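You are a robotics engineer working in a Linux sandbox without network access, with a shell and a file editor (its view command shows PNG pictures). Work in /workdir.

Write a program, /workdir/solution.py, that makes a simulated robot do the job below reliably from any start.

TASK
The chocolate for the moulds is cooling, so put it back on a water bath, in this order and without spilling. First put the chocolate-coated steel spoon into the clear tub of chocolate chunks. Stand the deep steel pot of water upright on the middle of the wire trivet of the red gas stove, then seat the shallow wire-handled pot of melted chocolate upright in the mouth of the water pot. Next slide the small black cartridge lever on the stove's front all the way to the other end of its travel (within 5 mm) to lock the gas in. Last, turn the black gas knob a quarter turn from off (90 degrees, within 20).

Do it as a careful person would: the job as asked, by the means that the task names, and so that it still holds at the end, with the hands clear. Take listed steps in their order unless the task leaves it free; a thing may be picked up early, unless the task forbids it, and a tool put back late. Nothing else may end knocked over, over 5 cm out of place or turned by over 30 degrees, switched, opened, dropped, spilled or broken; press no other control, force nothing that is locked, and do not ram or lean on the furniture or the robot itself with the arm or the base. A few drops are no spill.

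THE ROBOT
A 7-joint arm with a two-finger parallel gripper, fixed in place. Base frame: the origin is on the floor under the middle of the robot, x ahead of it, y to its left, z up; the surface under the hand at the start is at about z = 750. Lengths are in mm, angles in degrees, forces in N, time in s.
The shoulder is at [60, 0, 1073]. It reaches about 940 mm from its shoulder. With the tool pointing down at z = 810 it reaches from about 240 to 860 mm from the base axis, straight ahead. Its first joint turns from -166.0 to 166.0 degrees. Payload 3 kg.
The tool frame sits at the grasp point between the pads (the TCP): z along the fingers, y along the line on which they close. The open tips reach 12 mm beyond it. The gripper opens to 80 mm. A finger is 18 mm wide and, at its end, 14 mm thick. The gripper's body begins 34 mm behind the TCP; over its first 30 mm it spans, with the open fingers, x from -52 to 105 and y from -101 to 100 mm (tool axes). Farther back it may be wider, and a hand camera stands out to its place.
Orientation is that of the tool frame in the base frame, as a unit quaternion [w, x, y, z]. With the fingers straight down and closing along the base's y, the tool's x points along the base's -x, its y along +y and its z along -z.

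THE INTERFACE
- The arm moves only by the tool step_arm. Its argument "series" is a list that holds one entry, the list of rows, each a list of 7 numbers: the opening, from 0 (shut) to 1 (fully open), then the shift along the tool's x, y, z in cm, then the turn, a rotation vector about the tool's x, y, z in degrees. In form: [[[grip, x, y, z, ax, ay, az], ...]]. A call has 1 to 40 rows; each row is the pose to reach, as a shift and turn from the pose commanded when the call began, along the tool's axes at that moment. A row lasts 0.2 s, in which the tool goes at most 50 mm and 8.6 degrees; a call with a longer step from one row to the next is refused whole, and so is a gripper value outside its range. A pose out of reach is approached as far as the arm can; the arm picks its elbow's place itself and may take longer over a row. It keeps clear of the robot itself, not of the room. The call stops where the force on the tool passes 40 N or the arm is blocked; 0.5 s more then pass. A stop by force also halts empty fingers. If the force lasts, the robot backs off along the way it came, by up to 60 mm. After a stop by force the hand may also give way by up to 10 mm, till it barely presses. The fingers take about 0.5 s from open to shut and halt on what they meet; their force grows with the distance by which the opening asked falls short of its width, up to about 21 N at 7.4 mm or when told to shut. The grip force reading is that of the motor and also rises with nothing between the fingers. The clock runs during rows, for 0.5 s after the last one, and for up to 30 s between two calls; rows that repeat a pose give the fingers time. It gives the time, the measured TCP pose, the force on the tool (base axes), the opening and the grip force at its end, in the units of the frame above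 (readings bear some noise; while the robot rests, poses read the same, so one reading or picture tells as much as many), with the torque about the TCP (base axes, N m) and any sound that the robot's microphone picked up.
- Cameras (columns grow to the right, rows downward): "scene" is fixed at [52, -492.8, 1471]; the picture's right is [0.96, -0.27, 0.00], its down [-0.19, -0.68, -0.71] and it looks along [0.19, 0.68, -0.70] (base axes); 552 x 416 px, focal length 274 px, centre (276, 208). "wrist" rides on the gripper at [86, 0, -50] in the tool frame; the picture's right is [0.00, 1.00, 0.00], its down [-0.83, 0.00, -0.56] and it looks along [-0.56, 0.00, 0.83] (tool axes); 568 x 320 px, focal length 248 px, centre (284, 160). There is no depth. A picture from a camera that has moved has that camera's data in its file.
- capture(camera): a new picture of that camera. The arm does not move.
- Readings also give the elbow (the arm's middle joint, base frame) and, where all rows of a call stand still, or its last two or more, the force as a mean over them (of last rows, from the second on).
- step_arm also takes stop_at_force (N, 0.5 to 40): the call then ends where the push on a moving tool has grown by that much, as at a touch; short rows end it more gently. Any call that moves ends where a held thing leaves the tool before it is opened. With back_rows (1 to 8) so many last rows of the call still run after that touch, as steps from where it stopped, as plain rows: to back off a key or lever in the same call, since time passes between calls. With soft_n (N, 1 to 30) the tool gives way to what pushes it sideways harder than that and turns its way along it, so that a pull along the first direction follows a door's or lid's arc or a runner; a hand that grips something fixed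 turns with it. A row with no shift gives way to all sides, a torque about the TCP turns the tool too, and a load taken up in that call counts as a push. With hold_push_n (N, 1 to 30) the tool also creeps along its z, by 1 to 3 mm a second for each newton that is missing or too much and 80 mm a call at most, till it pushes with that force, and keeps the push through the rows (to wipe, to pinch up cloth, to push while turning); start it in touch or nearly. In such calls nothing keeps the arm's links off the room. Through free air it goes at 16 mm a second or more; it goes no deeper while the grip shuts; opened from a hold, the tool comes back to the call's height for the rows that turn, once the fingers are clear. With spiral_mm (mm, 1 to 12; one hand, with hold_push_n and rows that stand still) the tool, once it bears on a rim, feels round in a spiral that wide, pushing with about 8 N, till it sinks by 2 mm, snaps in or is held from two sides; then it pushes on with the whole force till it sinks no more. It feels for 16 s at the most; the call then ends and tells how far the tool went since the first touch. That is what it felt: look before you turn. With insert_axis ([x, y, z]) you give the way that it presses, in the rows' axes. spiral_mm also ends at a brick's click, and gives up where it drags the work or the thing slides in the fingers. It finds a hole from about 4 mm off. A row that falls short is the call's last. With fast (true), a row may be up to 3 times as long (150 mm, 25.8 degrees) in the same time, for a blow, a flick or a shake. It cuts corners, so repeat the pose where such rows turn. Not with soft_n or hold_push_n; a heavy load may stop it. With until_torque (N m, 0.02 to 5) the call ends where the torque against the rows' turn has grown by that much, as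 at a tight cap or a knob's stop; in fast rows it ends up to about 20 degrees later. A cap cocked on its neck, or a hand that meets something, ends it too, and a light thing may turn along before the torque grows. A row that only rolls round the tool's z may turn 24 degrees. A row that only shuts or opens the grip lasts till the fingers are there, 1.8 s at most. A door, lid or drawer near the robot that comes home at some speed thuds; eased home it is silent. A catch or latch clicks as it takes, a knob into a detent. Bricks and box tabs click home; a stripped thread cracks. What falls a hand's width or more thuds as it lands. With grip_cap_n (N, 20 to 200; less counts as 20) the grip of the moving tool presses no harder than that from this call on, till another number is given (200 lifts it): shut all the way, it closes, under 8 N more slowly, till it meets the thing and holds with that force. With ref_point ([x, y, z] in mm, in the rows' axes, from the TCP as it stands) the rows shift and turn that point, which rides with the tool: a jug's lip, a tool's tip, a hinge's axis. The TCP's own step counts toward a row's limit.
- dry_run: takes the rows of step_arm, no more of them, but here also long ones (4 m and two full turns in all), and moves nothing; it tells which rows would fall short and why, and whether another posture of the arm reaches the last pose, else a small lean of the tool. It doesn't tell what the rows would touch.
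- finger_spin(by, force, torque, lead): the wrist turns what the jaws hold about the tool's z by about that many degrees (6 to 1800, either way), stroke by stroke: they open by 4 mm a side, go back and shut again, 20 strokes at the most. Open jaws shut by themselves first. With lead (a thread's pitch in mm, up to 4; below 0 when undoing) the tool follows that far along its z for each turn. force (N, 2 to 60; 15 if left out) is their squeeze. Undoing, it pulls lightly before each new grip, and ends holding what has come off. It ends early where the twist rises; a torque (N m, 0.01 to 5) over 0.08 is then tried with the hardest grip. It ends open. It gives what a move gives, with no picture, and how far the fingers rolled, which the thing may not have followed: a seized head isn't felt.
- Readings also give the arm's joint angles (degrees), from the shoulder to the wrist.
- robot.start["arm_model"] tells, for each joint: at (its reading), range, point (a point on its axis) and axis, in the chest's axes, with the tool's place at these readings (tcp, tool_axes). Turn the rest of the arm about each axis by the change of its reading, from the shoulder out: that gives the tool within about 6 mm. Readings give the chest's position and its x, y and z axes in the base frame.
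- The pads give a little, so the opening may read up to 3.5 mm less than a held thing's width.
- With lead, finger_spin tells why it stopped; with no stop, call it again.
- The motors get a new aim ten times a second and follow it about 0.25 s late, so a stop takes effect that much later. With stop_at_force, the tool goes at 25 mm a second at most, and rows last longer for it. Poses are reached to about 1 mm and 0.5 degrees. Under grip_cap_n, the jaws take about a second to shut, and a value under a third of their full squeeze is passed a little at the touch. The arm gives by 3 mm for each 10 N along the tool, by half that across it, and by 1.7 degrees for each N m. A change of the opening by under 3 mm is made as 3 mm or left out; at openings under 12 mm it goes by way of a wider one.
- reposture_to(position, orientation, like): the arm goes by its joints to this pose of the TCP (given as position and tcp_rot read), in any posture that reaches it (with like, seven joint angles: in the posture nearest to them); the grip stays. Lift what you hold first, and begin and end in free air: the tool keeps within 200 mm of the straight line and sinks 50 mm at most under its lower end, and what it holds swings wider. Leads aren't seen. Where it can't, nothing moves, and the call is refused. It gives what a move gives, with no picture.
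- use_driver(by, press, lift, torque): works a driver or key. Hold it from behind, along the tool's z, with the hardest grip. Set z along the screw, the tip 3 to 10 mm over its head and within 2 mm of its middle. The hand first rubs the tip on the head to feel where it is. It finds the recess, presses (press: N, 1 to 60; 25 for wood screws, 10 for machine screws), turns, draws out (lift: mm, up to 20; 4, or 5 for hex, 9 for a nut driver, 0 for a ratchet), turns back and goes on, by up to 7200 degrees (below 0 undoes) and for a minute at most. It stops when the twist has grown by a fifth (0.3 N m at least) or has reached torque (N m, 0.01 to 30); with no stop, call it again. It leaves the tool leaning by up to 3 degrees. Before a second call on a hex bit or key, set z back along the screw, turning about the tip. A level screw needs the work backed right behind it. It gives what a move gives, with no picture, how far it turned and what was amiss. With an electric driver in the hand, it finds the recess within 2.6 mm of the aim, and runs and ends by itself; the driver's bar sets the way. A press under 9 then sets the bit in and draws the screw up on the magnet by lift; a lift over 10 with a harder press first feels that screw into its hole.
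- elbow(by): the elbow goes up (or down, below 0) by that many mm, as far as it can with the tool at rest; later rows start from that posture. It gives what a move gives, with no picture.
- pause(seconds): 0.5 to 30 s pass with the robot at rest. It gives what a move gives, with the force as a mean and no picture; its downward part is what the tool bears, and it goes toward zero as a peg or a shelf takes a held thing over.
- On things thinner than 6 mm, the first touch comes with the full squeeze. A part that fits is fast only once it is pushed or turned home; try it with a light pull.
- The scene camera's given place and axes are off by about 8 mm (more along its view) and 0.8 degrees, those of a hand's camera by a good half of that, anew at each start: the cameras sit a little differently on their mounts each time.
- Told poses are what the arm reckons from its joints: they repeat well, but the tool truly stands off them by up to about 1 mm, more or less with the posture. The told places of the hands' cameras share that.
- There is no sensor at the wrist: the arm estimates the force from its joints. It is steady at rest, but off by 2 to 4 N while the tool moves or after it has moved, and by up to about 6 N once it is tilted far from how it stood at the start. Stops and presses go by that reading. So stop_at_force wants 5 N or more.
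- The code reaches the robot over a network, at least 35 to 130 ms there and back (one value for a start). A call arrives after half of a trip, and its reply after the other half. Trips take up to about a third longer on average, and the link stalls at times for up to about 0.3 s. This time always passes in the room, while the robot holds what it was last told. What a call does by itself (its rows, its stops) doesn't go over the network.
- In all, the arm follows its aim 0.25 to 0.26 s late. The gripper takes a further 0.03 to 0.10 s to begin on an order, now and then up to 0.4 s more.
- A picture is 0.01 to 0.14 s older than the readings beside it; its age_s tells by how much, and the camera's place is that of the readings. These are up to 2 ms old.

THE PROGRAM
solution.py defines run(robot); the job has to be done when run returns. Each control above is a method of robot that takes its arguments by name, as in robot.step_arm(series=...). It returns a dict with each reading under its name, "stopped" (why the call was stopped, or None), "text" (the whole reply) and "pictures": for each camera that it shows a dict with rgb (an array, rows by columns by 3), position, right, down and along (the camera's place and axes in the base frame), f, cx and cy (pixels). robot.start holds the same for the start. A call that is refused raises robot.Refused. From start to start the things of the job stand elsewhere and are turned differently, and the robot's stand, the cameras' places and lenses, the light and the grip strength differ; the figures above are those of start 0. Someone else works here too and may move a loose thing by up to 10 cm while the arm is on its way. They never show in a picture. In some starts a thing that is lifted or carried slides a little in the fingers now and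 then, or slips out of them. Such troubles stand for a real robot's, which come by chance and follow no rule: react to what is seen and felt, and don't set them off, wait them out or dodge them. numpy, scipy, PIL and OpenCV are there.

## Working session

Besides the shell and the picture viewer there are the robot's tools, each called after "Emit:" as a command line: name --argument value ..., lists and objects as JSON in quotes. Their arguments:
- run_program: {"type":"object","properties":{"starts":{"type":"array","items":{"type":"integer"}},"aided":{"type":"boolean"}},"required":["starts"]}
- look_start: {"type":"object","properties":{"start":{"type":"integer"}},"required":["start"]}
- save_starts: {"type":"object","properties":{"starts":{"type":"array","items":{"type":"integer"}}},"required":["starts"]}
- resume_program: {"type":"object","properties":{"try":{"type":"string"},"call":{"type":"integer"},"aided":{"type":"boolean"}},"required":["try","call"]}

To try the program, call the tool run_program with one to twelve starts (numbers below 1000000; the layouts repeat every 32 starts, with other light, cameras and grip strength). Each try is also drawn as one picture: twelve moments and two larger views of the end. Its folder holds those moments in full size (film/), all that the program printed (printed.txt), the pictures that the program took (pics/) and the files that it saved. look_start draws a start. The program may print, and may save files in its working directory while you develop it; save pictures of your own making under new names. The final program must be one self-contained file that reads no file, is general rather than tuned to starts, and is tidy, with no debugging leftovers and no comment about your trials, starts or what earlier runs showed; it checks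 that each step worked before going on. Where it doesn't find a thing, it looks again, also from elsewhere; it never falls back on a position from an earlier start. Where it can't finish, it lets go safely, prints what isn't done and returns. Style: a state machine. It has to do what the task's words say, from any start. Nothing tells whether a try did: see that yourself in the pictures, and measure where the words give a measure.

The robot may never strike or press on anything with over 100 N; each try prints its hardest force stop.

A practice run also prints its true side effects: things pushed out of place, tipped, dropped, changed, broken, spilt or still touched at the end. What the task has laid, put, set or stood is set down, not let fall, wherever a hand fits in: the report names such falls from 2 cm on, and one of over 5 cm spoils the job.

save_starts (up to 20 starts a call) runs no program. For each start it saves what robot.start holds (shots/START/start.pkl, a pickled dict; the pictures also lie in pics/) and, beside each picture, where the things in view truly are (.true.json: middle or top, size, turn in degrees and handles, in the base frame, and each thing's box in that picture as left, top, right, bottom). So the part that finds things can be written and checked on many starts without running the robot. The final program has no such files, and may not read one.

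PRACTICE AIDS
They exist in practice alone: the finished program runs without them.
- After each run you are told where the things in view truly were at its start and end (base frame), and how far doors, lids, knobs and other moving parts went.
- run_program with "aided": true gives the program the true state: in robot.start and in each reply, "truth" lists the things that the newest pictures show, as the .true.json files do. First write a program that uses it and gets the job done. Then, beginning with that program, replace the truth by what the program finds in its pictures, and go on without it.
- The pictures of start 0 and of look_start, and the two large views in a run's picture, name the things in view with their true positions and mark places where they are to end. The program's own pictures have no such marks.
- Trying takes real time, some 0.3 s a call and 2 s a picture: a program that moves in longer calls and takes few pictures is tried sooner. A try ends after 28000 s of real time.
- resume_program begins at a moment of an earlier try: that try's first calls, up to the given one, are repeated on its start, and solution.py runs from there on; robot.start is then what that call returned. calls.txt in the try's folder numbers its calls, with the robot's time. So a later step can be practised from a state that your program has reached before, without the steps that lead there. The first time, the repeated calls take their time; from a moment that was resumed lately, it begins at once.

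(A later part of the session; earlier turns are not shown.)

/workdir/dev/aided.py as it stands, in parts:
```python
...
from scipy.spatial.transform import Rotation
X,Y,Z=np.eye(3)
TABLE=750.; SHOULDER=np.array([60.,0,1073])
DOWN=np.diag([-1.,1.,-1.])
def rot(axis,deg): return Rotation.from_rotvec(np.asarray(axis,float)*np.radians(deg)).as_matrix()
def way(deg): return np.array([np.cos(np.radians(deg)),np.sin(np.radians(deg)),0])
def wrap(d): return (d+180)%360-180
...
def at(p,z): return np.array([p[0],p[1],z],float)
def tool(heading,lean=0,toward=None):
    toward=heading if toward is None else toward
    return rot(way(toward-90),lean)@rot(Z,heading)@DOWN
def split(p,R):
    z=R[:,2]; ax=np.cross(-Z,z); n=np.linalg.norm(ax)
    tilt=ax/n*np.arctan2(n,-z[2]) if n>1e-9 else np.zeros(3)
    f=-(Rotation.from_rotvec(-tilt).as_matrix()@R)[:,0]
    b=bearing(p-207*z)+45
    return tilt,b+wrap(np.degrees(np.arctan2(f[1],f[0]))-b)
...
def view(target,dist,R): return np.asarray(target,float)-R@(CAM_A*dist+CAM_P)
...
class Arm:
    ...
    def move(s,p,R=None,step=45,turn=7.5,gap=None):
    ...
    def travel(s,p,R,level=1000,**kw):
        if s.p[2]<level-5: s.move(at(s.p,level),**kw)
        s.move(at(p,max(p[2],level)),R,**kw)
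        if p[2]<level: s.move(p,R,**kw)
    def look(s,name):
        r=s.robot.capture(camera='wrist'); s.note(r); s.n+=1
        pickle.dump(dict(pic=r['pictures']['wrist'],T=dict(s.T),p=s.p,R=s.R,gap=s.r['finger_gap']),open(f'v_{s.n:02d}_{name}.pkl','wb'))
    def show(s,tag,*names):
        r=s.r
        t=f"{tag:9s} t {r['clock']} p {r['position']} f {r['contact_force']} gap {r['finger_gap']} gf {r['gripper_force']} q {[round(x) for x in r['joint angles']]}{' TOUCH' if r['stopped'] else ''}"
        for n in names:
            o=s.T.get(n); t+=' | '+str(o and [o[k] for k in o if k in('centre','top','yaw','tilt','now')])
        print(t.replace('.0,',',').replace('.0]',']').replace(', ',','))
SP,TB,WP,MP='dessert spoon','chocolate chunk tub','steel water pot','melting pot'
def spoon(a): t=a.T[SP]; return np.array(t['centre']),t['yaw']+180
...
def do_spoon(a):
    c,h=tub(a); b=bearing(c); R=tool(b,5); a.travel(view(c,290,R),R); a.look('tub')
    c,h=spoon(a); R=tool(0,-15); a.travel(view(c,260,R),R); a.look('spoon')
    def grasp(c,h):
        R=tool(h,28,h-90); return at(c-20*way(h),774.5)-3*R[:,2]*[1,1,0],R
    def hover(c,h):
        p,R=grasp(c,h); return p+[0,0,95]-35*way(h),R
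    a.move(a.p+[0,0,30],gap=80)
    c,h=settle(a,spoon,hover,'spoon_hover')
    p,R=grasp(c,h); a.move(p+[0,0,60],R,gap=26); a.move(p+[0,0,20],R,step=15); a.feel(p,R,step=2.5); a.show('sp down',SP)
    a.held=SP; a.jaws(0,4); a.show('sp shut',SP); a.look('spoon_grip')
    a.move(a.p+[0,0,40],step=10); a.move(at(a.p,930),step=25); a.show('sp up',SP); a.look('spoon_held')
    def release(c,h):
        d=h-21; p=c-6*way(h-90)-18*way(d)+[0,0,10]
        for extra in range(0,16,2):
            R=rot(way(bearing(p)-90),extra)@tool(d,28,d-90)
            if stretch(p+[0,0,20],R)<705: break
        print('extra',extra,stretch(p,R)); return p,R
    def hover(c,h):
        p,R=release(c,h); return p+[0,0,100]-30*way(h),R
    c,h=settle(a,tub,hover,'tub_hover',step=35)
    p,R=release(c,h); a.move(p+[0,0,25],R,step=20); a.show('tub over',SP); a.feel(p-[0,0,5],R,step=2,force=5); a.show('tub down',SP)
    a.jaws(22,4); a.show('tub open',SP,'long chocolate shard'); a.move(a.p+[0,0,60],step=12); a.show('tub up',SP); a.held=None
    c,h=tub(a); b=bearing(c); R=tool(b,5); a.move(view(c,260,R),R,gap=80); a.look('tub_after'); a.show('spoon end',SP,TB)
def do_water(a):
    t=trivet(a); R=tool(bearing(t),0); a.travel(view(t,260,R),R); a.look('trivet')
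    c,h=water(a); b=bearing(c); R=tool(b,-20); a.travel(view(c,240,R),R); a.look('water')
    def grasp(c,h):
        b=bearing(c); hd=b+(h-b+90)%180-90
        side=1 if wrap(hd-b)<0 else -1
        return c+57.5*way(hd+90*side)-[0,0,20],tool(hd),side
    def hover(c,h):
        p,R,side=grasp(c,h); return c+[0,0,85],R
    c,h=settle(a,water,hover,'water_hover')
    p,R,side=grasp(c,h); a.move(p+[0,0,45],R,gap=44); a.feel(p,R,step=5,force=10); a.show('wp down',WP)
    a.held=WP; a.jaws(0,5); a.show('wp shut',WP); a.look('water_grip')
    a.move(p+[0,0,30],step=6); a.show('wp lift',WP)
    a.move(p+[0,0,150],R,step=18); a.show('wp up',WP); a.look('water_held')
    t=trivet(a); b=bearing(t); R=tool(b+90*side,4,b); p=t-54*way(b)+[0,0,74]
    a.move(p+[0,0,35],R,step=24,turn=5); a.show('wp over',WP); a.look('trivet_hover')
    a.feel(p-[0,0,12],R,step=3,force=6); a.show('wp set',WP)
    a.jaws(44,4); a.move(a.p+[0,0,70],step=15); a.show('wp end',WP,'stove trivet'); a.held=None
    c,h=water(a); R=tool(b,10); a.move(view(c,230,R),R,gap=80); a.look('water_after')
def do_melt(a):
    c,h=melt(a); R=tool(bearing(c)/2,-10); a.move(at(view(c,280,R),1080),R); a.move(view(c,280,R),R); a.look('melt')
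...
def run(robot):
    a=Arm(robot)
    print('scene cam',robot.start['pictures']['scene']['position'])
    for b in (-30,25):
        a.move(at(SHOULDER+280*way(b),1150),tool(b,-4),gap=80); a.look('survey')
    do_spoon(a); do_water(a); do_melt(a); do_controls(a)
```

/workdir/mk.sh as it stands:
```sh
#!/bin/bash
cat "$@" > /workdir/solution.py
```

```bash
cd /workdir && python3 - <<'E'
s=open('dev/aided.py').read()
s=s.replace("X,Y,Z=np.eye(3)","""X,Y,Z=np.eye(3)
say=print
def print(*a):
    with open('log.txt','a') as f: say(*a,file=f)
    if a[0] in('MOVED','STOP'): say(str(a).replace('.0,',',').replace('.0]',']').replace(', ',',').replace("'",''))""")
s=s.replace("""    for b in (-30,25):
        a.move(at(SHOULDER+280*way(b),1150),tool(b,-4),gap=80); a.look('survey')
""","""    for b,r,l in ((15,290,-10),(-35,290,-10),(-25,500,-6),(0,500,-6),(25,500,-6)):
        a.move(at(SHOULDER+r*way(b),1150),tool(b,l),gap=80); a.look('survey')
""")
s=s.replace("a.look('tub_after'); a.show('spoon end',SP,TB)","a.look('tub_after'); a.show('spoon end',SP,TB)\n    R=tool(b,-20); a.move(view(c,200,R),R); a.look('tub_after2')")
s=s.replace("a.look('water_after')","a.look('water_after')\n    R=tool(b,-8); a.move(view(c,190,R),R); a.look('water_after2')")
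s=s.replace("c,h=spoon(a); R=tool(0,-15); a.travel(view(c,260,R),R); a.look('spoon')","c,h=spoon(a); R=tool(0,-15); a.travel(view(c,260,R),R); a.look('spoon')\n    R=tool(40,-15); a.move(view(c,220,R),R); a.look('spoon2')")
open('dev/aided.py','w').write(s)
E
./mk.sh dev/aided.py; cat > tools/data.py <<'E'
import glob,pickle,os,re
def runs(pat='0*'): return sorted(d for d in glob.glob('/workdir/runs/'+pat) if os.path.exists(d+'/v_01_survey.pkl'))
def load(d,name):
    return [pickle.load(open(f,'rb')) for f in sorted(glob.glob(f'{d}/v_*_{name}.pkl'))]
E
```

```text
(no output)
```

Emit:
run_program --starts '[109,210,311,412,513,614,715,816,917,1018,1119,1220]' --aided true

```text
start 109: the program ran to its end; ended at 176 s after 106 calls; force stops 0; side effects: none; picture: runs/013_start109/film.png
truly, at the start (base frame, mm): dessert spoon middle [628.0, -101.0, 764.0], turned -89.0 degrees; chocolate chunk tub middle [844.0, 145.0, 794.0], turned -85.0 degrees; steel water pot middle [389.0, -403.0, 797.0], turned -124.0 degrees; stove trivet top [806.0, -199.0, 865.0], turned -90.0 degrees; melting pot middle [589.0, 192.0, 784.0], turned -100.0 degrees; water bath top [374.0, -393.0, 790.0], turned -102.0 degrees; cartridge lever middle [669.0, -363.0, 818.0], slid to 0.0 (shut 0.0, open 34.0); gas knob middle [669.0, -307.0, 798.0], turned to 0.0 degrees (shut 0.0, open 170.0); glossy mould middle [621.0, 363.0, 753.0], turned -83.0 degrees; filled mould middle [589.0, 25.0, 753.0], turned 2.0 degrees; gold pouch middle [547.0, 474.0, 750.0], its own corners [[491.0, 527.0, 747.0], [476.0, 443.0, 750.0], [604.0, 420.0, 750.0], [619.0, 505.0, 750.0]], 100% lying open; gold pouch middle [552.0, 476.0, 750.0], its own corners [[500.0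, 534.0, 747.0], [478.0, 451.0, 750.0], [604.0, 418.0, 750.0], [626.0, 501.0, 750.0]], 100% lying open; gold pouch middle [556.0, 477.0, 751.0], its own corners [[508.0, 538.0, 746.0], [481.0, 457.0, 751.0], [604.0, 416.0, 750.0], [631.0, 498.0, 750.0]], 100% lying open; gold pouch middle [561.0, 477.0, 751.0], its own corners [[518.0, 542.0, 747.0], [484.0, 463.0, 751.0], [604.0, 412.0, 750.0], [638.0, 491.0, 750.0]], 100% lying open; pointed chocolate chunk middle [801.0, 157.0, 834.0], turned -85.0 degrees; filled mould middle [727.0, 134.0, 753.0], turned 4.0 degrees
truly, at the end (base frame, mm): dessert spoon middle [836.0, 147.0, 825.0], turned -93.0 degrees; chocolate chunk tub middle [844.0, 145.0, 794.0], turned -85.0 degrees; steel water pot middle [802.0, -217.0, 912.0], turned 165.0 degrees; stove trivet top [806.0, -199.0, 865.0], turned -90.0 degrees; melting pot middle [772.0, -180.0, 947.0], turned -119.0 degrees; cartridge lever middle [669.0, -363.0, 784.0], slid to 34.0 (shut 0.0, open 34.0); gas knob middle [669.0, -307.0, 798.0], turned to 89.8 degrees (shut 0.0, open 170.0); chopping board middle [608.0, -275.0, 754.0], turned -93.0 degrees; wire trivet middle [812.0, -191.0, 853.0], turned -90.0 degrees; cartridge cover middle [816.0, -360.0, 832.0], turned to -0.0 degrees (shut 0.0, open 100.0); foil wrapper middle [668.0, -527.0, 751.0], its own corners [[618.0, -519.0, 751.0], [647.0, -572.0, 751.0], [717.0, -535.0, 750.0], [689.0, -482.0, 751.0]], 100% lying open; portable gas stove middle [810.0, -227.0, 806.0], turned -91.0 degrees; foil wrapper middle [671.0, -533.0, 751.0], its own corners [[621.0, -537.0, 751.0], [660.0, -582.0, 751.0], [721.0, -530.0, 751.0], [681.0, -484.0, 751.0]], 100% lying open; foil wrapper middle [674.0, -535.0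, 751.0], its own corners [[624.0, -533.0, 751.0], [658.0, -582.0, 751.0], [724.0, -538.0, 751.0], [690.0, -488.0, 751.0]], 100% lying open; gas cartridge middle [824.0, -350.0, 803.0], turned 89.0 degrees; label sheet middle [703.0, -566.0, 750.0], its own corners [[501.0, -422.0, 750.0], [507.0, -719.0, 751.0], [905.0, -710.0, 750.0], [899.0, -414.0, 750.0]], 100% lying open
truly, parts that move: cartridge lever slides from 0 (shut) to 34 (open) mm: 0 at the start, 0 to 34 on the way, 34 at the end; gas knob turns from 0 (shut) to 170 (open) degrees: 0 at the start, 0 to 89.8 on the way, 89.8 at the end; cartridge cover turns from 0 (shut) to 100 (open) degrees: -0 at the start, -0 to -0 on the way, -0 at the end

start 210: the program ran to its end; ended at 175 s after 106 calls; force stops 0; side effects: none; picture: runs/013_start210/film.png
truly, at the start (base frame, mm): dessert spoon middle [628.0, 99.0, 764.0], turned -89.0 degrees; chocolate chunk tub middle [844.0, 345.0, 794.0], turned -85.0 degrees; steel water pot middle [352.0, -77.0, 797.0], turned -75.0 degrees; stove trivet top [806.0, 1.0, 865.0], turned -90.0 degrees; melting pot middle [589.0, 392.0, 784.0], turned -100.0 degrees; water bath top [334.0, -82.0, 790.0], turned -53.0 degrees; cartridge lever middle [669.0, -163.0, 818.0], slid to 0.0 (shut 0.0, open 34.0); gas knob middle [669.0, -107.0, 798.0], turned to 0.0 degrees (shut 0.0, open 170.0)
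truly, at the end (base frame, mm): dessert spoon middle [834.0, 346.0, 825.0], turned -91.0 degrees; chocolate chunk tub middle [844.0, 345.0, 794.0], turned -85.0 degrees; steel water pot middle [805.0, -15.0, 912.0], turned -180.0 degrees; melting pot middle [770.0, 23.0, 947.0], turned -119.0 degrees; cartridge lever middle [669.0, -163.0, 784.0], slid to 34.0 (shut 0.0, open 34.0); gas knob middle [669.0, -107.0, 798.0], turned to 90.0 degrees (shut 0.0, open 170.0); chopping board middle [608.0, -75.0, 754.0], turned -93.0 degrees; wire trivet middle [812.0, 9.0, 853.0], turned -90.0 degrees; cartridge cover middle [816.0, -160.0, 832.0], turned to -0.0 degrees (shut 0.0, open 100.0); foil wrapper middle [668.0, -327.0, 751.0], its own corners [[619.0, -319.0, 751.0], [647.0, -372.0, 751.0], [717.0, -335.0, 750.0], [689.0, -282.0, 751.0]], 100% lying open; portable gas stove middle [810.0, -27.0, 806.0], turned -91.0 degrees; foil wrapper middle [671.0, -333.0, 751.0], its own corners [[621.0, -337.0, 751.0], [660.0, -382.0, 751.0], [721.0, -330.0, 751.0], [681.0, -284.0, 751.0]], 100% lying open; foil wrapper middle [674.0, -335.0, 751.0], its own corners [[624.0, -333.0, 751.0], [658.0, -382.0, 751.0], [724.0, -338.0, 751.0], [690.0, -288.0, 751.0]], 100% lying open; gas cartridge middle [824.0, -150.0, 803.0], turned -91.0 degrees; label sheet middle [703.0, -366.0, 750.0], its own corners [[501.0, -222.0, 750.0], [507.0, -519.0, 751.0], [905.0, -510.0, 750.0], [899.0, -214.0, 750.0]], 100% lying open; filled mould middle [589.0, 225.0, 753.0], turned 2.0 degrees
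truly, parts that move: cartridge lever slides from 0 (shut) to 34 (open) mm: 0 at the start, 0 to 34 on the way, 34 at the end; gas knob turns from 0 (shut) to 170 (open) degrees: 0 at the start, 0 to 90 on the way, 90 at the end; cartridge cover turns from 0 (shut) to 100 (open) degrees: -0 at the start, -0 to -0 on the way, -0 at the end

start 311: the program crashed; ended at 60 s after 47 calls; force stops 0; side effects: none; picture: runs/013_start311/film.png
truly, at the start (base frame, mm): dessert spoon middle [628.0, 99.0, 764.0], turned -89.0 degrees; chocolate chunk tub middle [844.0, 346.0, 794.0], turned -84.0 degrees; steel water pot middle [417.0, 183.0, 797.0], turned 136.0 degrees; stove trivet top [806.0, 1.0, 865.0], turned -90.0 degrees; melting pot middle [588.0, 393.0, 784.0], turned -100.0 degrees; water bath top [430.0, 196.0, 790.0], turned 158.0 degrees; cartridge lever middle [669.0, -163.0, 818.0], slid to 0.0 (shut 0.0, open 34.0); gas knob middle [669.0, -107.0, 798.0], turned to 0.0 degrees (shut 0.0, open 170.0); chopping board middle [608.0, -75.0, 754.0], turned -93.0 degrees; wire trivet middle [812.0, 9.0, 853.0], turned -90.0 degrees; filled mould middle [589.0, 225.0, 753.0], turned 2.0 degrees; portable gas stove middle [810.0, -27.0, 806.0], turned -91.0 degrees
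truly, at the end (base frame, mm): dessert spoon middle [835.0, 347.0, 825.0], turned -92.0 degrees; chocolate chunk tub middle [844.0, 346.0, 794.0], turned -85.0 degrees; steel water pot middle [417.0, 183.0, 797.0], turned 136.0 degrees; stove trivet top [806.0, 1.0, 865.0], turned -90.0 degrees; melting pot middle [588.0, 393.0, 784.0], turned -100.0 degrees; water bath top [430.0, 196.0, 790.0], turned 158.0 degrees; gas knob middle [669.0, -107.0, 798.0], turned to 0.0 degrees (shut 0.0, open 170.0); pointed chocolate chunk middle [793.0, 360.0, 834.0], turned -83.0 degrees; chocolate slab middle [808.0, 354.0, 816.0], turned -84.0 degrees; long chocolate shard middle [864.0, 327.0, 822.0], turned -81.0 degrees; chocolate chip middle [842.0, 354.0, 813.0], turned 160.0 degrees; chocolate chip middle [842.0, 354.0, 807.0], turned 10.0 degrees; chocolate chip middle [846.0, 368.0, 807.0], turned -40.0 degrees; chocolate slab middle [820.0, 344.0, 791.0], turned -85.0 degrees; chocolate wedge middle [835.0, 395.0, 815.0], turned -85.0 degrees; chocolate slab middle [866.0, 350.0, 791.0], turned -85.0 degrees
truly, parts that move: cartridge lever slides from 0 (shut) to 34 (open) mm: 0 at the start, 0 to 0 on the way, 0 at the end; gas knob turns from 0 (shut) to 170 (open) degrees: 0 at the start, 0 to 0 on the way, 0 at the end; cartridge cover turns from 0 (shut) to 100 (open) degrees: -0 at the start, -0 to -0 on the way, -0 at the end
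Traceback (most recent call last):
  File "solution.py", line 174, in run
    do_spoon(a); do_water(a); do_melt(a); do_controls(a)
                 ~~~~~~~~^^^
  File "solution.py", line 128, in do_water
    p,R,side=grasp(c,h); a.move(p+[0,0,45],R,gap=44); a.feel(p,R,step=5,force=10); a.show('wp down',WP)
                                                      ~~~~~~^^^^^^^^^^^^^^^^^^^^^
  File "solution.py", line 65, in feel
    return s.send([(p0+(p-p0)*(i+1)/n,R) for i in range(n)],stop_at_force=force)
           ~~~~~~^^^^^^^^^^^^^^^^^^^^^^^^^^^^^^^^^^^^^^^^^^^^^^^^^^^^^^^^^^^^^^^
  File "solution.py", line 49, in send
    s.note(s.robot.step_arm(series=[rows],**kw)); return s.r['stopped']
           ~~~~~~~~~~~~~~~~^^^^^^^^^^^^^^^^^^^^
Refused: row 1 steps farther than a row can; nothing moved

start 412: the program ran to its end; ended at 183 s after 107 calls; force stops 0; side effects: none; picture: runs/013_start412/film.png
truly, at the start (base frame, mm): dessert spoon middle [628.0, 49.0, 764.0], turned -89.0 degrees; chocolate chunk tub middle [844.0, 295.0, 794.0], turned -85.0 degrees; steel water pot middle [330.0, -138.0, 797.0], turned -31.0 degrees; stove trivet top [806.0, -49.0, 865.0], turned -90.0 degrees; melting pot middle [589.0, 342.0, 784.0], turned -100.0 degrees; water bath top [320.0, -154.0, 790.0], turned -9.0 degrees; cartridge lever middle [669.0, -213.0, 818.0], slid to 0.0 (shut 0.0, open 34.0); gas knob middle [669.0, -157.0, 798.0], turned to 0.0 degrees (shut 0.0, open 170.0); filled mould middle [589.0, 175.0, 753.0], turned 2.0 degrees
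truly, at the end (base frame, mm): dessert spoon middle [837.0, 296.0, 825.0], turned -94.0 degrees; chocolate chunk tub middle [844.0, 295.0, 794.0], turned -85.0 degrees; steel water pot middle [804.0, -65.0, 912.0], turned 174.0 degrees; stove trivet top [806.0, -49.0, 865.0], turned -90.0 degrees; melting pot middle [771.0, -26.0, 947.0], turned -120.0 degrees; cartridge lever middle [669.0, -213.0, 784.0], slid to 34.0 (shut 0.0, open 34.0); gas knob middle [669.0, -157.0, 798.0], turned to 90.3 degrees (shut 0.0, open 170.0); chopping board middle [608.0, -125.0, 754.0], turned -93.0 degrees; wire trivet middle [812.0, -41.0, 853.0], turned -90.0 degrees; cartridge cover middle [816.0, -210.0, 832.0], turned to -0.0 degrees (shut 0.0, open 100.0); foil wrapper middle [668.0, -377.0, 751.0], its own corners [[619.0, -369.0, 751.0], [647.0, -422.0, 751.0], [717.0, -385.0, 750.0], [689.0, -332.0, 751.0]], 100% lying open; portable gas stove middle [810.0, -78.0, 806.0], turned -91.0 degrees; foil wrapper middle [671.0, -383.0, 751.0], its own corners [[621.0, -387.0, 751.0], [660.0, -432.0, 751.0], [721.0, -380.0, 751.0], [681.0, -334.0, 751.0]], 100% lying open; foil wrapper middle [674.0, -385.0, 751.0], its own corners [[624.0, -383.0, 751.0], [658.0, -432.0, 751.0], [724.0, -388.0, 751.0], [690.0, -338.0, 751.0]], 100% lying open; gas cartridge middle [824.0, -200.0, 803.0], turned 89.0 degrees; label sheet middle [703.0, -416.0, 750.0], its own corners [[501.0, -272.0, 750.0], [507.0, -569.0, 751.0], [905.0, -560.0, 750.0], [899.0, -264.0, 750.0]], 100% lying open
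truly, parts that move: cartridge lever slides from 0 (shut) to 34 (open) mm: 0 at the start, 0 to 34 on the way, 34 at the end; gas knob turns from 0 (shut) to 170 (open) degrees: 0 at the start, 0 to 90.3 on the way, 90.3 at the end; cartridge cover turns from 0 (shut) to 100 (open) degrees: -0 at the start, -0 to -0 on the way, -0 at the end

start 513: the program ran to its end; ended at 181 s after 107 calls; force stops 1, the hardest at 40 N; side effects: none; picture: runs/013_start513/film.png
truly, at the start (base frame, mm): dessert spoon middle [628.0, -1.0, 764.0], turned -89.0 degrees; chocolate chunk tub middle [844.0, 246.0, 794.0], turned -84.0 degrees; steel water pot middle [345.0, -133.0, 797.0], turned -52.0 degrees; stove trivet top [806.0, -99.0, 865.0], turned -90.0 degrees; melting pot middle [588.0, 293.0, 784.0], turned -100.0 degrees; water bath top [330.0, -145.0, 790.0], turned -30.0 degrees; cartridge lever middle [669.0, -263.0, 818.0], slid to 0.0 (shut 0.0, open 34.0); gas knob middle [669.0, -207.0, 798.0], turned to 0.0 degrees (shut 0.0, open 170.0); filled mould middle [589.0, 125.0, 753.0], turned 2.0 degrees; chopping board middle [608.0, -175.0, 754.0], turned -93.0 degrees; wire trivet middle [812.0, -91.0, 853.0], turned -90.0 degrees
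truly, at the end (base frame, mm): dessert spoon middle [836.0, 247.0, 825.0], turned -93.0 degrees; chocolate chunk tub middle [844.0, 246.0, 794.0], turned -84.0 degrees; steel water pot middle [804.0, -118.0, 912.0], turned 172.0 degrees; stove trivet top [806.0, -99.0, 865.0], turned -90.0 degrees; melting pot middle [771.0, -79.0, 946.0], turned -120.0 degrees; cartridge lever middle [669.0, -263.0, 784.0], slid to 34.0 (shut 0.0, open 34.0); gas knob middle [669.0, -207.0, 798.0], turned to 90.2 degrees (shut 0.0, open 170.0); chopping board middle [608.0, -175.0, 754.0], turned -93.0 degrees; wire trivet middle [812.0, -90.0, 853.0], turned -90.0 degrees; cartridge cover middle [816.0, -260.0, 832.0], turned to -0.0 degrees (shut 0.0, open 100.0); foil wrapper middle [668.0, -427.0, 751.0], its own corners [[619.0, -419.0, 751.0], [647.0, -472.0, 751.0], [717.0, -435.0, 750.0], [689.0, -382.0, 751.0]], 100% lying open; portable gas stove middle [810.0, -127.0, 806.0], turned -91.0 degrees; foil wrapper middle [671.0, -433.0, 751.0], its own corners [[621.0, -437.0, 751.0], [661.0, -482.0, 751.0], [721.0, -429.0, 751.0], [681.0, -384.0, 751.0]], 100% lying open; foil wrapper middle [674.0, -435.0, 751.0], its own corners [[624.0, -433.0, 751.0], [658.0, -482.0, 751.0], [724.0, -437.0, 751.0], [690.0, -388.0, 751.0]], 100% lying open; gas cartridge middle [824.0, -250.0, 803.0], turned -91.0 degrees; label sheet middle [703.0, -466.0, 750.0], its own corners [[501.0, -322.0, 750.0], [507.0, -619.0, 751.0], [905.0, -610.0, 750.0], [899.0, -313.0, 750.0]], 100% lying open
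truly, parts that move: cartridge lever slides from 0 (shut) to 34 (open) mm: 0 at the start, 0 to 34 on the way, 34 at the end; gas knob turns from 0 (shut) to 170 (open) degrees: 0 at the start, 0 to 90.2 on the way, 90.2 at the end; cartridge cover turns from 0 (shut) to 100 (open) degrees: -0 at the start, -0 to -0 on the way, -0 at the end
(STOP,163.9,stopped in row 14: the force on the tool passed its limit at 40 N (the readings are from after the stop); the commanded pose is now the measured one,[658.3,-263.2,803.3],[0.7,-1.1,0])

start 614: the program ran to its end; ended at 176 s after 106 calls; force stops 0; side effects: none; picture: runs/013_start614/film.png
truly, at the start (base frame, mm): dessert spoon middle [628.0, 99.0, 764.0], turned -89.0 degrees; chocolate chunk tub middle [844.0, 345.0, 794.0], turned -85.0 degrees; steel water pot middle [378.0, 108.0, 797.0], turned 81.0 degrees; stove trivet top [806.0, 1.0, 865.0], turned -90.0 degrees; melting pot middle [589.0, 392.0, 784.0], turned -100.0 degrees; water bath top [396.0, 105.0, 790.0], turned 103.0 degrees; cartridge lever middle [669.0, -163.0, 818.0], slid to 0.0 (shut 0.0, open 34.0); gas knob middle [669.0, -107.0, 798.0], turned to 0.0 degrees (shut 0.0, open 170.0)
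truly, at the end (base frame, mm): dessert spoon middle [836.0, 346.0, 825.0], turned -93.0 degrees; chocolate chunk tub middle [844.0, 345.0, 794.0], turned -85.0 degrees; steel water pot middle [805.0, -17.0, 912.0], turned 180.0 degrees; melting pot middle [770.0, 21.0, 947.0], turned -120.0 degrees; cartridge lever middle [669.0, -163.0, 784.0], slid to 34.0 (shut 0.0, open 34.0); gas knob middle [669.0, -107.0, 798.0], turned to 90.0 degrees (shut 0.0, open 170.0); chopping board middle [608.0, -75.0, 754.0], turned -93.0 degrees; wire trivet middle [812.0, 9.0, 853.0], turned -90.0 degrees; cartridge cover middle [816.0, -160.0, 832.0], turned to -0.0 degrees (shut 0.0, open 100.0); foil wrapper middle [668.0, -327.0, 751.0], its own corners [[619.0, -319.0, 751.0], [647.0, -372.0, 751.0], [717.0, -335.0, 750.0], [689.0, -282.0, 751.0]], 100% lying open; portable gas stove middle [810.0, -27.0, 806.0], turned -91.0 degrees; foil wrapper middle [671.0, -333.0, 751.0], its own corners [[621.0, -337.0, 751.0], [660.0, -382.0, 751.0], [721.0, -330.0, 751.0], [681.0, -284.0, 751.0]], 100% lying open; foil wrapper middle [674.0, -335.0, 751.0], its own corners [[624.0, -333.0, 751.0], [658.0, -382.0, 751.0], [724.0, -338.0, 751.0], [690.0, -288.0, 751.0]], 100% lying open; gas cartridge middle [824.0, -150.0, 803.0], turned 89.0 degrees; label sheet middle [703.0, -366.0, 750.0], its own corners [[501.0, -222.0, 750.0], [507.0, -519.0, 751.0], [905.0, -510.0, 750.0], [899.0, -214.0, 750.0]], 100% lying open; filled mould middle [589.0, 225.0, 753.0], turned 2.0 degrees
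truly, parts that move: cartridge lever slides from 0 (shut) to 34 (open) mm: 0 at the start, 0 to 34 on the way, 34 at the end; gas knob turns from 0 (shut) to 170 (open) degrees: 0 at the start, 0 to 90 on the way, 90 at the end; cartridge cover turns from 0 (shut) to 100 (open) degrees: -0 at the start, -0 to -0 on the way, -0 at the end

start 715: the program ran to its end; ended at 173 s after 106 calls; force stops 0; side effects: none; picture: runs/013_start715/film.png
truly, at the start (base frame, mm): dessert spoon middle [628.0, 99.0, 764.0], turned -89.0 degrees; chocolate chunk tub middle [844.0, 346.0, 794.0], turned -84.0 degrees; steel water pot middle [318.0, -218.0, 797.0], turned 79.0 degrees; stove trivet top [806.0, 1.0, 865.0], turned -90.0 degrees; melting pot middle [588.0, 393.0, 784.0], turned -100.0 degrees; cartridge lever middle [669.0, -163.0, 818.0], slid to 0.0 (shut 0.0, open 34.0); gas knob middle [669.0, -107.0, 798.0], turned to 0.0 degrees (shut 0.0, open 170.0); chopping board middle [608.0, -75.0, 754.0], turned -93.0 degrees; filled mould middle [589.0, 225.0, 753.0], turned 2.0 degrees; wire trivet middle [812.0, 9.0, 853.0], turned -90.0 degrees
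truly, at the end (base frame, mm): dessert spoon middle [835.0, 347.0, 825.0], turned -91.0 degrees; chocolate chunk tub middle [844.0, 346.0, 794.0], turned -85.0 degrees; steel water pot middle [805.0, 22.0, 912.0], turned 1.0 degrees; stove trivet top [806.0, 1.0, 865.0], turned -90.0 degrees; melting pot middle [770.0, 23.0, 947.0], turned -120.0 degrees; cartridge lever middle [669.0, -163.0, 784.0], slid to 34.0 (shut 0.0, open 34.0); gas knob middle [669.0, -107.0, 798.0], turned to 90.2 degrees (shut 0.0, open 170.0); chopping board middle [608.0, -75.0, 754.0], turned -93.0 degrees; wire trivet middle [812.0, 10.0, 853.0], turned -90.0 degrees; cartridge cover middle [817.0, -160.0, 832.0], turned to -0.0 degrees (shut 0.0, open 100.0); foil wrapper middle [668.0, -327.0, 751.0], its own corners [[619.0, -319.0, 751.0], [647.0, -372.0, 751.0], [717.0, -335.0, 750.0], [689.0, -282.0, 751.0]], 100% lying open; portable gas stove middle [810.0, -27.0, 806.0], turned -91.0 degrees; foil wrapper middle [671.0, -333.0, 751.0], its own corners [[621.0, -337.0, 751.0], [661.0, -382.0, 751.0], [721.0, -329.0, 751.0], [681.0, -284.0, 751.0]], 100% lying open; foil wrapper middle [674.0, -335.0, 751.0], its own corners [[624.0, -333.0, 751.0], [658.0, -382.0, 751.0], [724.0, -337.0, 751.0], [690.0, -288.0, 751.0]], 100% lying open; gas cartridge middle [824.0, -150.0, 803.0], turned 89.0 degrees; label sheet middle [703.0, -366.0, 750.0], its own corners [[501.0, -222.0, 750.0], [507.0, -519.0, 751.0], [905.0, -510.0, 750.0], [899.0, -213.0, 750.0]], 100% lying open
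truly, parts that move: cartridge lever slides from 0 (shut) to 34 (open) mm: 0 at the start, 0 to 34 on the way, 34 at the end; gas knob turns from 0 (shut) to 170 (open) degrees: 0 at the start, 0 to 90.2 on the way, 90.2 at the end; cartridge cover turns from 0 (shut) to 100 (open) degrees: -0 at the start, -0 to -0 on the way, -0 at the end

start 816: the program ran to its end; ended at 194 s after 107 calls; force stops 0; side effects: none; picture: runs/013_start816/film.png
truly, at the start (base frame, mm): dessert spoon middle [628.0, -201.0, 764.0], turned -89.0 degrees; chocolate chunk tub middle [844.0, 46.0, 794.0], turned -84.0 degrees; steel water pot middle [388.0, -503.0, 797.0], turned 137.0 degrees; stove trivet top [806.0, -299.0, 865.0], turned -90.0 degrees; melting pot middle [588.0, 93.0, 784.0], turned -100.0 degrees; water bath top [401.0, -489.0, 790.0], turned 159.0 degrees; cartridge lever middle [669.0, -463.0, 818.0], slid to 0.0 (shut 0.0, open 34.0); gas knob middle [669.0, -407.0, 798.0], turned to 0.0 degrees (shut 0.0, open 170.0)
truly, at the end (base frame, mm): dessert spoon middle [835.0, 47.0, 825.0], turned -91.0 degrees; chocolate chunk tub middle [844.0, 46.0, 794.0], turned -85.0 degrees; steel water pot middle [812.0, -281.0, 912.0], turned -21.0 degrees; stove trivet top [806.0, -299.0, 865.0], turned -90.0 degrees; melting pot middle [771.0, -278.0, 947.0], turned -120.0 degrees; cartridge lever middle [669.0, -463.0, 784.0], slid to 34.0 (shut 0.0, open 34.0); gas knob middle [669.0, -407.0, 798.0], turned to 90.1 degrees (shut 0.0, open 170.0); chopping board middle [608.0, -375.0, 754.0], turned -93.0 degrees; wire trivet middle [812.0, -290.0, 853.0], turned -90.0 degrees; cartridge cover middle [816.0, -460.0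, 832.0], turned to -0.0 degrees (shut 0.0, open 100.0); foil wrapper middle [668.0, -627.0, 751.0], its own corners [[619.0, -619.0, 751.0], [647.0, -672.0, 751.0], [717.0, -635.0, 750.0], [689.0, -582.0, 751.0]], 100% lying open; portable gas stove middle [810.0, -327.0, 806.0], turned -91.0 degrees; foil wrapper middle [671.0, -633.0, 751.0], its own corners [[621.0, -637.0, 751.0], [661.0, -682.0, 751.0], [721.0, -629.0, 751.0], [681.0, -584.0, 751.0]], 100% lying open; foil wrapper middle [674.0, -635.0, 751.0], its own corners [[624.0, -633.0, 751.0], [658.0, -682.0, 751.0], [724.0, -637.0, 751.0], [690.0, -588.0, 751.0]], 100% lying open; gas cartridge middle [824.0, -450.0, 803.0], turned 89.0 degrees; label sheet middle [703.0, -666.0, 750.0], its own corners [[501.0, -522.0, 750.0], [507.0, -819.0, 751.0], [905.0, -810.0, 750.0], [899.0, -513.0, 750.0]], 100% lying open
truly, parts that move: cartridge lever slides from 0 (shut) to 34 (open) mm: 0 at the start, 0 to 34 on the way, 34 at the end; gas knob turns from 0 (shut) to 170 (open) degrees: 0 at the start, 0 to 90.1 on the way, 90.1 at the end; cartridge cover turns from 0 (shut) to 100 (open) degrees: -0 at the start, -0 to -0 on the way, -0 at the end

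start 917: the program ran to its end; ended at 178 s after 106 calls; force stops 0; side effects: none; picture: runs/013_start917/film.png
truly, at the start (base frame, mm): dessert spoon middle [628.0, 99.0, 764.0], turned -89.0 degrees; chocolate chunk tub middle [844.0, 346.0, 794.0], turned -84.0 degrees; steel water pot middle [362.0, -250.0, 797.0], turned -95.0 degrees; stove trivet top [806.0, 1.0, 865.0], turned -90.0 degrees; melting pot middle [588.0, 393.0, 784.0], turned -100.0 degrees; water bath top [343.0, -248.0, 790.0], turned -73.0 degrees; cartridge lever middle [669.0, -163.0, 818.0], slid to 0.0 (shut 0.0, open 34.0); gas knob middle [669.0, -107.0, 798.0], turned to 0.0 degrees (shut 0.0, open 170.0); filled mould middle [589.0, 225.0, 753.0], turned 2.0 degrees
truly, at the end (base frame, mm): dessert spoon middle [836.0, 349.0, 825.0], turned -92.0 degrees; chocolate chunk tub middle [844.0, 346.0, 794.0], turned -84.0 degrees; steel water pot middle [805.0, -18.0, 912.0], turned 178.0 degrees; stove trivet top [806.0, 1.0, 865.0], turned -90.0 degrees; melting pot middle [770.0, 21.0, 947.0], turned -120.0 degrees; cartridge lever middle [669.0, -163.0, 784.0], slid to 34.0 (shut 0.0, open 34.0); gas knob middle [669.0, -107.0, 798.0], turned to 90.3 degrees (shut 0.0, open 170.0); chopping board middle [608.0, -75.0, 754.0], turned -93.0 degrees; wire trivet middle [812.0, 9.0, 853.0], turned -90.0 degrees; cartridge cover middle [817.0, -160.0, 832.0], turned to -0.0 degrees (shut 0.0, open 100.0); foil wrapper middle [668.0, -327.0, 751.0], its own corners [[619.0, -319.0, 751.0], [647.0, -372.0, 751.0], [717.0, -335.0, 750.0], [689.0, -282.0, 751.0]], 100% lying open; portable gas stove middle [810.0, -27.0, 806.0], turned -91.0 degrees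; foil wrapper middle [671.0, -333.0, 751.0], its own corners [[621.0, -337.0, 751.0], [661.0, -382.0, 751.0], [721.0, -329.0, 751.0], [681.0, -284.0, 751.0]], 100% lying open; foil wrapper middle [674.0, -335.0, 751.0], its own corners [[624.0, -333.0, 751.0], [658.0, -382.0, 751.0], [724.0, -337.0, 751.0], [690.0, -288.0, 751.0]], 100% lying open; gas cartridge middle [824.0, -150.0, 803.0], turned 89.0 degrees; label sheet middle [703.0, -366.0, 750.0], its own corners [[501.0, -222.0, 750.0], [507.0, -519.0, 751.0], [905.0, -510.0, 750.0], [899.0, -213.0, 750.0]], 100% lying open
truly, parts that move: cartridge lever slides from 0 (shut) to 34 (open) mm: 0 at the start, 0 to 34 on the way, 34 at the end; gas knob turns from 0 (shut) to 170 (open) degrees: 0 at the start, 0 to 90.3 on the way, 90.3 at the end; cartridge cover turns from 0 (shut) to 100 (open) degrees: -0 at the start, -0 to -0 on the way, -0 at the end

start 1018: the program ran to its end; ended at 177 s after 106 calls; force stops 0; side effects: none; picture: runs/013_start1018/film.png
truly, at the start (base frame, mm): dessert spoon middle [628.0, -201.0, 764.0], turned -89.0 degrees; chocolate chunk tub middle [844.0, 46.0, 794.0], turned -84.0 degrees; steel water pot middle [354.0, -462.0, 797.0], turned 34.0 degrees; stove trivet top [806.0, -299.0, 865.0], turned -90.0 degrees; melting pot middle [588.0, 93.0, 784.0], turned -100.0 degrees; water bath top [364.0, -478.0, 790.0], turned 56.0 degrees; cartridge lever middle [669.0, -463.0, 818.0], slid to 0.0 (shut 0.0, open 34.0); gas knob middle [669.0, -407.0, 798.0], turned to 0.0 degrees (shut 0.0, open 170.0); filled mould middle [589.0, -75.0, 753.0], turned 2.0 degrees
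truly, at the end (base frame, mm): dessert spoon middle [835.0, 47.0, 825.0], turned -92.0 degrees; chocolate chunk tub middle [844.0, 46.0, 794.0], turned -85.0 degrees; steel water pot middle [813.0, -282.0, 912.0], turned -22.0 degrees; melting pot middle [773.0, -279.0, 947.0], turned -119.0 degrees; cartridge lever middle [669.0, -463.0, 784.0], slid to 34.0 (shut 0.0, open 34.0); gas knob middle [669.0, -407.0, 798.0], turned to 90.0 degrees (shut 0.0, open 170.0); chopping board middle [608.0, -375.0, 754.0], turned -93.0 degrees; wire trivet middle [812.0, -290.0, 853.0], turned -90.0 degrees; cartridge cover middle [816.0, -460.0, 832.0], turned to -0.0 degrees (shut 0.0, open 100.0); foil wrapper middle [668.0, -627.0, 751.0], its own corners [[619.0, -619.0, 751.0], [647.0, -672.0, 751.0], [717.0, -635.0, 750.0], [689.0, -582.0, 751.0]], 100% lying open; portable gas stove middle [810.0, -327.0, 806.0], turned -91.0 degrees; foil wrapper middle [671.0, -633.0, 751.0], its own corners [[621.0, -637.0, 751.0], [661.0, -682.0, 751.0], [721.0, -629.0, 751.0], [681.0, -584.0, 751.0]], 100% lying open; foil wrapper middle [674.0, -635.0, 751.0], its own corners [[624.0, -633.0, 751.0], [658.0, -682.0, 751.0], [724.0, -637.0, 751.0], [690.0, -588.0, 751.0]], 100% lying open; gas cartridge middle [824.0, -450.0, 803.0], turned 89.0 degrees; label sheet middle [703.0, -666.0, 750.0], its own corners [[501.0, -522.0, 750.0], [507.0, -819.0, 751.0], [905.0, -810.0, 750.0], [899.0, -513.0, 750.0]], 100% lying open; filled mould middle [589.0, -75.0, 753.0], turned 2.0 degrees
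truly, parts that move: cartridge lever slides from 0 (shut) to 34 (open) mm: 0 at the start, 0 to 34 on the way, 34 at the end; gas knob turns from 0 (shut) to 170 (open) degrees: 0 at the start, 0 to 90 on the way, 90 at the end; cartridge cover turns from 0 (shut) to 100 (open) degrees: -0 at the start, -0 to -0 on the way, -0 at the end

start 1119: the program ran to its end; ended at 182 s after 107 calls; force stops 0; side effects: none; picture: runs/013_start1119/film.png
truly, at the start (base frame, mm): dessert spoon middle [628.0, -201.0, 764.0], turned -89.0 degrees; chocolate chunk tub middle [844.0, 46.0, 794.0], turned -84.0 degrees; steel water pot middle [399.0, -164.0, 797.0], turned -9.0 degrees; stove trivet top [806.0, -299.0, 865.0], turned -90.0 degrees; melting pot middle [588.0, 93.0, 784.0], turned -100.0 degrees; water bath top [396.0, -182.0, 790.0], turned 13.0 degrees; cartridge lever middle [669.0, -463.0, 818.0], slid to 0.0 (shut 0.0, open 34.0); gas knob middle [669.0, -407.0, 798.0], turned to 0.0 degrees (shut 0.0, open 170.0); glossy mould middle [621.0, 263.0, 753.0], turned -83.0 degrees; gold pouch middle [547.0, 374.0, 750.0], its own corners [[490.0, 427.0, 747.0], [476.0, 343.0, 750.0], [604.0, 320.0, 750.0], [618.0, 405.0, 750.0]], 100% lying open; gold pouch middle [552.0, 376.0, 750.0], its own corners [[500.0, 434.0, 747.0], [478.0, 351.0, 750.0], [604.0, 318.0, 750.0], [626.0, 401.0, 750.0]], 100% lying open; gold pouch middle [556.0, 378.0, 751.0], its own corners [[508.0, 439.0, 746.0], [481.0, 357.0, 751.0], [604.0, 316.0, 750.0], [631.0, 398.0, 750.0]], 100% lying open; gold pouch middle [561.0, 377.0, 751.0], its own corners [[518.0, 442.0, 747.0], [484.0, 363.0, 751.0], [604.0, 312.0, 750.0], [638.0, 391.0, 750.0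]], 100% lying open; pointed chocolate chunk middle [801.0, 57.0, 834.0], turned -85.0 degrees; mini chocolate bar middle [514.0, 488.0, 783.0], turned 11.0 degrees; mini chocolate bar middle [498.0, 487.0, 781.0], turned -159.0 degrees
truly, at the end (base frame, mm): dessert spoon middle [836.0, 46.0, 825.0], turned -93.0 degrees; chocolate chunk tub middle [844.0, 46.0, 794.0], turned -85.0 degrees; steel water pot middle [798.0, -316.0, 912.0], turned 158.0 degrees; melting pot middle [770.0, -279.0, 947.0], turned -120.0 degrees; cartridge lever middle [669.0, -463.0, 784.0], slid to 34.0 (shut 0.0, open 34.0); gas knob middle [669.0, -407.0, 798.0], turned to 90.4 degrees (shut 0.0, open 170.0); chopping board middle [608.0, -375.0, 754.0], turned -93.0 degrees; wire trivet middle [812.0, -290.0, 853.0], turned -90.0 degrees; cartridge cover middle [817.0, -460.0, 832.0], turned to -0.0 degrees (shut 0.0, open 100.0); foil wrapper middle [668.0, -627.0, 751.0], its own corners [[619.0, -619.0, 751.0], [647.0, -672.0, 751.0], [717.0, -635.0, 750.0], [689.0, -582.0, 751.0]], 100% lying open; portable gas stove middle [810.0, -327.0, 806.0], turned -91.0 degrees; foil wrapper middle [671.0, -633.0, 751.0], its own corners [[621.0, -637.0, 751.0], [661.0, -682.0, 751.0], [721.0, -629.0, 751.0], [681.0, -584.0, 751.0]], 100% lying open; foil wrapper middle [674.0, -635.0, 751.0], its own corners [[624.0, -633.0, 751.0], [658.0, -682.0, 751.0], [724.0, -637.0, 751.0], [690.0, -588.0, 751.0]], 100% lying open; gas cartridge middle [824.0, -450.0, 803.0], turned 89.0 degrees; label sheet middle [703.0, -666.0, 750.0], its own corners [[501.0, -522.0, 750.0], [507.0, -819.0, 751.0], [905.0, -810.0, 750.0], [899.0, -513.0, 750.0]], 100% lying open; filled mould middle [589.0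, -75.0, 753.0], turned 2.0 degrees
truly, parts that move: cartridge lever slides from 0 (shut) to 34 (open) mm: 0 at the start, 0 to 34 on the way, 34 at the end; gas knob turns from 0 (shut) to 170 (open) degrees: 0 at the start, 0 to 90.4 on the way, 90.4 at the end; cartridge cover turns from 0 (shut) to 100 (open) degrees: -0 at the start, -0 to -0 on the way, -0 at the end

start 1220: the program ran to its end; ended at 174 s after 105 calls; force stops 0; side effects: none; picture: runs/013_start1220/film.png
truly, at the start (base frame, mm): dessert spoon middle [678.0, 49.0, 764.0], turned -89.0 degrees; chocolate chunk tub middle [894.0, 296.0, 794.0], turned -84.0 degrees; steel water pot middle [307.0, -123.0, 797.0], turned 73.0 degrees; stove trivet top [856.0, -49.0, 865.0], turned -90.0 degrees; melting pot middle [638.0, 343.0, 784.0], turned -100.0 degrees; water bath top [325.0, -128.0, 790.0], turned 95.0 degrees; cartridge lever middle [719.0, -213.0, 818.0], slid to 0.0 (shut 0.0, open 34.0); gas knob middle [719.0, -157.0, 798.0], turned to 0.0 degrees (shut 0.0, open 170.0)
truly, at the end (base frame, mm): dessert spoon middle [885.0, 297.0, 825.0], turned -92.0 degrees; chocolate chunk tub middle [894.0, 296.0, 794.0], turned -85.0 degrees; steel water pot middle [858.0, -30.0, 912.0], turned -3.0 degrees; stove trivet top [856.0, -49.0, 865.0], turned -90.0 degrees; melting pot middle [823.0, -28.0, 947.0], turned -121.0 degrees; cartridge lever middle [719.0, -213.0, 784.0], slid to 34.0 (shut 0.0, open 34.0); gas knob middle [719.0, -157.0, 798.0], turned to 90.0 degrees (shut 0.0, open 170.0); chopping board middle [658.0, -125.0, 754.0], turned -93.0 degrees; wire trivet middle [862.0, -40.0, 853.0], turned -90.0 degrees; cartridge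 cover middle [866.0, -210.0, 832.0], turned to -0.0 degrees (shut 0.0, open 100.0); foil wrapper middle [718.0, -377.0, 751.0], its own corners [[669.0, -369.0, 751.0], [697.0, -422.0, 751.0], [767.0, -385.0, 750.0], [739.0, -332.0, 751.0]], 100% lying open; portable gas stove middle [860.0, -77.0, 806.0], turned -91.0 degrees; foil wrapper middle [721.0, -383.0, 751.0], its own corners [[671.0, -387.0, 751.0], [711.0, -432.0, 751.0], [771.0, -379.0, 751.0], [731.0, -334.0, 751.0]], 100% lying open; foil wrapper middle [724.0, -385.0, 751.0], its own corners [[674.0, -383.0, 751.0], [708.0, -432.0, 751.0], [774.0, -387.0, 751.0], [740.0, -338.0, 751.0]], 100% lying open; gas cartridge middle [874.0, -200.0, 803.0], turned 89.0 degrees; label sheet middle [753.0, -416.0, 750.0], its own corners [[551.0, -272.0, 750.0], [557.0, -569.0, 751.0], [955.0, -560.0, 750.0], [949.0, -263.0, 750.0]], 100% lying open
truly, parts that move: cartridge lever slides from 0 (shut) to 34 (open) mm: 0 at the start, 0 to 34 on the way, 34 at the end; gas knob turns from 0 (shut) to 170 (open) degrees: 0 at the start, 0 to 90 on the way, 90 at the end; cartridge cover turns from 0 (shut) to 100 (open) degrees: -0 at the start, -0 to -0 on the way, -0 at the end
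```

```bash
cd /workdir && tail -n 4 runs/013_start311/log.txt; tail -n 5 runs/013_start311/calls.txt | cut -c1-250; python3 - <<'E'
import glob,re,ast,json,numpy as np
for d in sorted(glob.glob('runs/01[123]_*')):
    f=d+'/log.txt'
    try: t=open(f).read()
    except: t=open(d+'/printed.txt').read()
    rows={}
    for l in t.split('\n'):
        m=re.match(r'(.{9}) t [\d.]+ p (\[[^]]*\]).*?\| (\[\[.*?\],[-\d.]+,[-\d.]+\])',l)
        if m: rows[m[1].strip()]=(np.array(ast.literal_eval(m[2])),ast.literal_eval(m[3]))
    def dz(k): return '%3.0f'%(rows[k][0][2]-rows[k][1][0][2])+'/%d'%rows[k][1][2] if k in rows else '-'
    s=int(d.split('start')[1])%32
    T={t['name']:t for c in('scene','wrist') for t in json.load(open(f'shots/{s}/pics/000_{c}.true.json'))['things']}
    mv=[round(np.linalg.norm(np.subtract(T[n]['centre'],rows[k][1][0]))) if k in rows and n in T else '-' for n,k in(('dessert spoon','sp down'),('steel water pot','wp down'),('melting pot','mp down'))]
    print(d[5:],mv,'sp',*[dz(k) for k in('sp shut','sp up','tub over')],'wp',*[dz(k) for k in('wp lift','wp up','wp over')],'mp',*[dz(k) for k in('mp lift','mp mid','mp over')])
E
```

```text
SHORT [7.46e+02 1.00e+00 1.03e+03] [ 786.6  291.9 1002.4] [21.8, 75.7, 2.0, 5.7, -2.1, 98.2, 0.6]
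SHORT [ 434.  198. 1000.] [ 785.5  292.3 1003.1] [21.9, 75.1, 1.9, 6.8, -2.1, 98.4, 0.7]
SHORT [430. 196. 929.] [ 784.6  291.7 1002.8] [21.9, 75.6, 1.9, 5.9, -2.1, 98.8, 0.7]
SHORT [471. 156. 869.] [ 784.6  291.7 1002.8] [21.7, 75.4, 2.1, 6.2, -1.9, 98.8, 0.6]
42 57.7 s step_arm
43 57.8 s capture
44 58.5 s step_arm
45 58.6 s capture
46 59.9 s step_arm
011_start0 [0, 0, 1] sp   6/62   6/62   7/62 wp  31/5  31/5  33/1 mp  19/5  23/4  23/4
012_start1 [0, 0, 2] sp   6/63   5/63   5/63 wp  31/4  31/5  27/1 mp  17/6  18/6  17/6
012_start2 [0, 0, 2] sp   6/63   6/63   6/62 wp  31/5  31/4  27/1 mp  18/5  18/6  18/5
012_start3 [0, 0, 1] sp   6/62   6/62   5/61 wp  31/5  31/4  27/0 mp  17/6  17/6  18/6
012_start4 [0, 0, 2] sp   7/61   7/61   6/58 wp  31/4  31/4  31/1 mp  16/7  16/7  17/6
012_start5 [0, 0, 1] sp   6/63   6/63   6/63 wp  31/4  31/4  27/1 mp  18/6  18/6  18/6
012_start6 [0, 0, 1] sp   6/62   6/62   7/63 wp  31/4  36/4  32/0 mp  18/5  18/5  19/6
012_start7 [0, 0, 1] sp   6/63   7/63   6/59 wp  31/4  31/4  28/0 mp  18/6  18/6  19/6
012_start8 [0, 0, 1] sp   5/64   6/63   6/63 wp  31/4  30/4  26/0 mp  18/5  18/6  18/6
013_start1018 [0, 1, 1] sp   5/63   5/63   6/63 wp  32/5  31/4  28/1 mp  18/6  17/6  20/5
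013_start109 [0, 0, 1] sp   6/62   5/62   6/62 wp  31/4  31/4  28/0 mp  19/5  19/5  25/2
013_start1119 [0, 0, 1] sp   6/64   6/63   6/63 wp  31/4  30/4  28/1 mp  18/5  18/6  18/6
013_start1220 [0, 0, 2] sp   7/62   6/62   6/58 wp  31/5  31/4  32/0 mp  18/6  18/5  18/6
013_start210 [0, 0, 2] sp   6/63   5/63   5/62 wp  30/4  30/4  27/0 mp  17/6  18/6  17/6
013_start311 [0, '-', '-'] sp   8/62   7/62   7/62 wp - - - mp - - -
013_start412 [0, 0, 2] sp   7/62   6/62   6/62 wp  31/4  31/5  27/1 mp  18/5  17/6  18/6
013_start513 [0, 0, 2] sp   7/62   6/62   6/62 wp  32/5  31/4  28/0 mp  17/6  18/5  18/6
013_start614 [0, 0, 1] sp   6/63   6/63   6/62 wp  31/4  31/4  27/0 mp  18/6  18/6  18/6
013_start715 [0, 0, 2] sp   7/63   7/63   7/62 wp  31/5  32/4  28/1 mp  18/6  18/6  18/6
013_start816 [0, 0, 1] sp   5/63   5/63   6/62 wp  31/5  31/4  27/0 mp  18/6  19/5  18/6
013_start917 [0, 0, 2] sp   7/63   7/62   8/63 wp  31/5  30/4  26/0 mp  18/6  17/6  18/6
```

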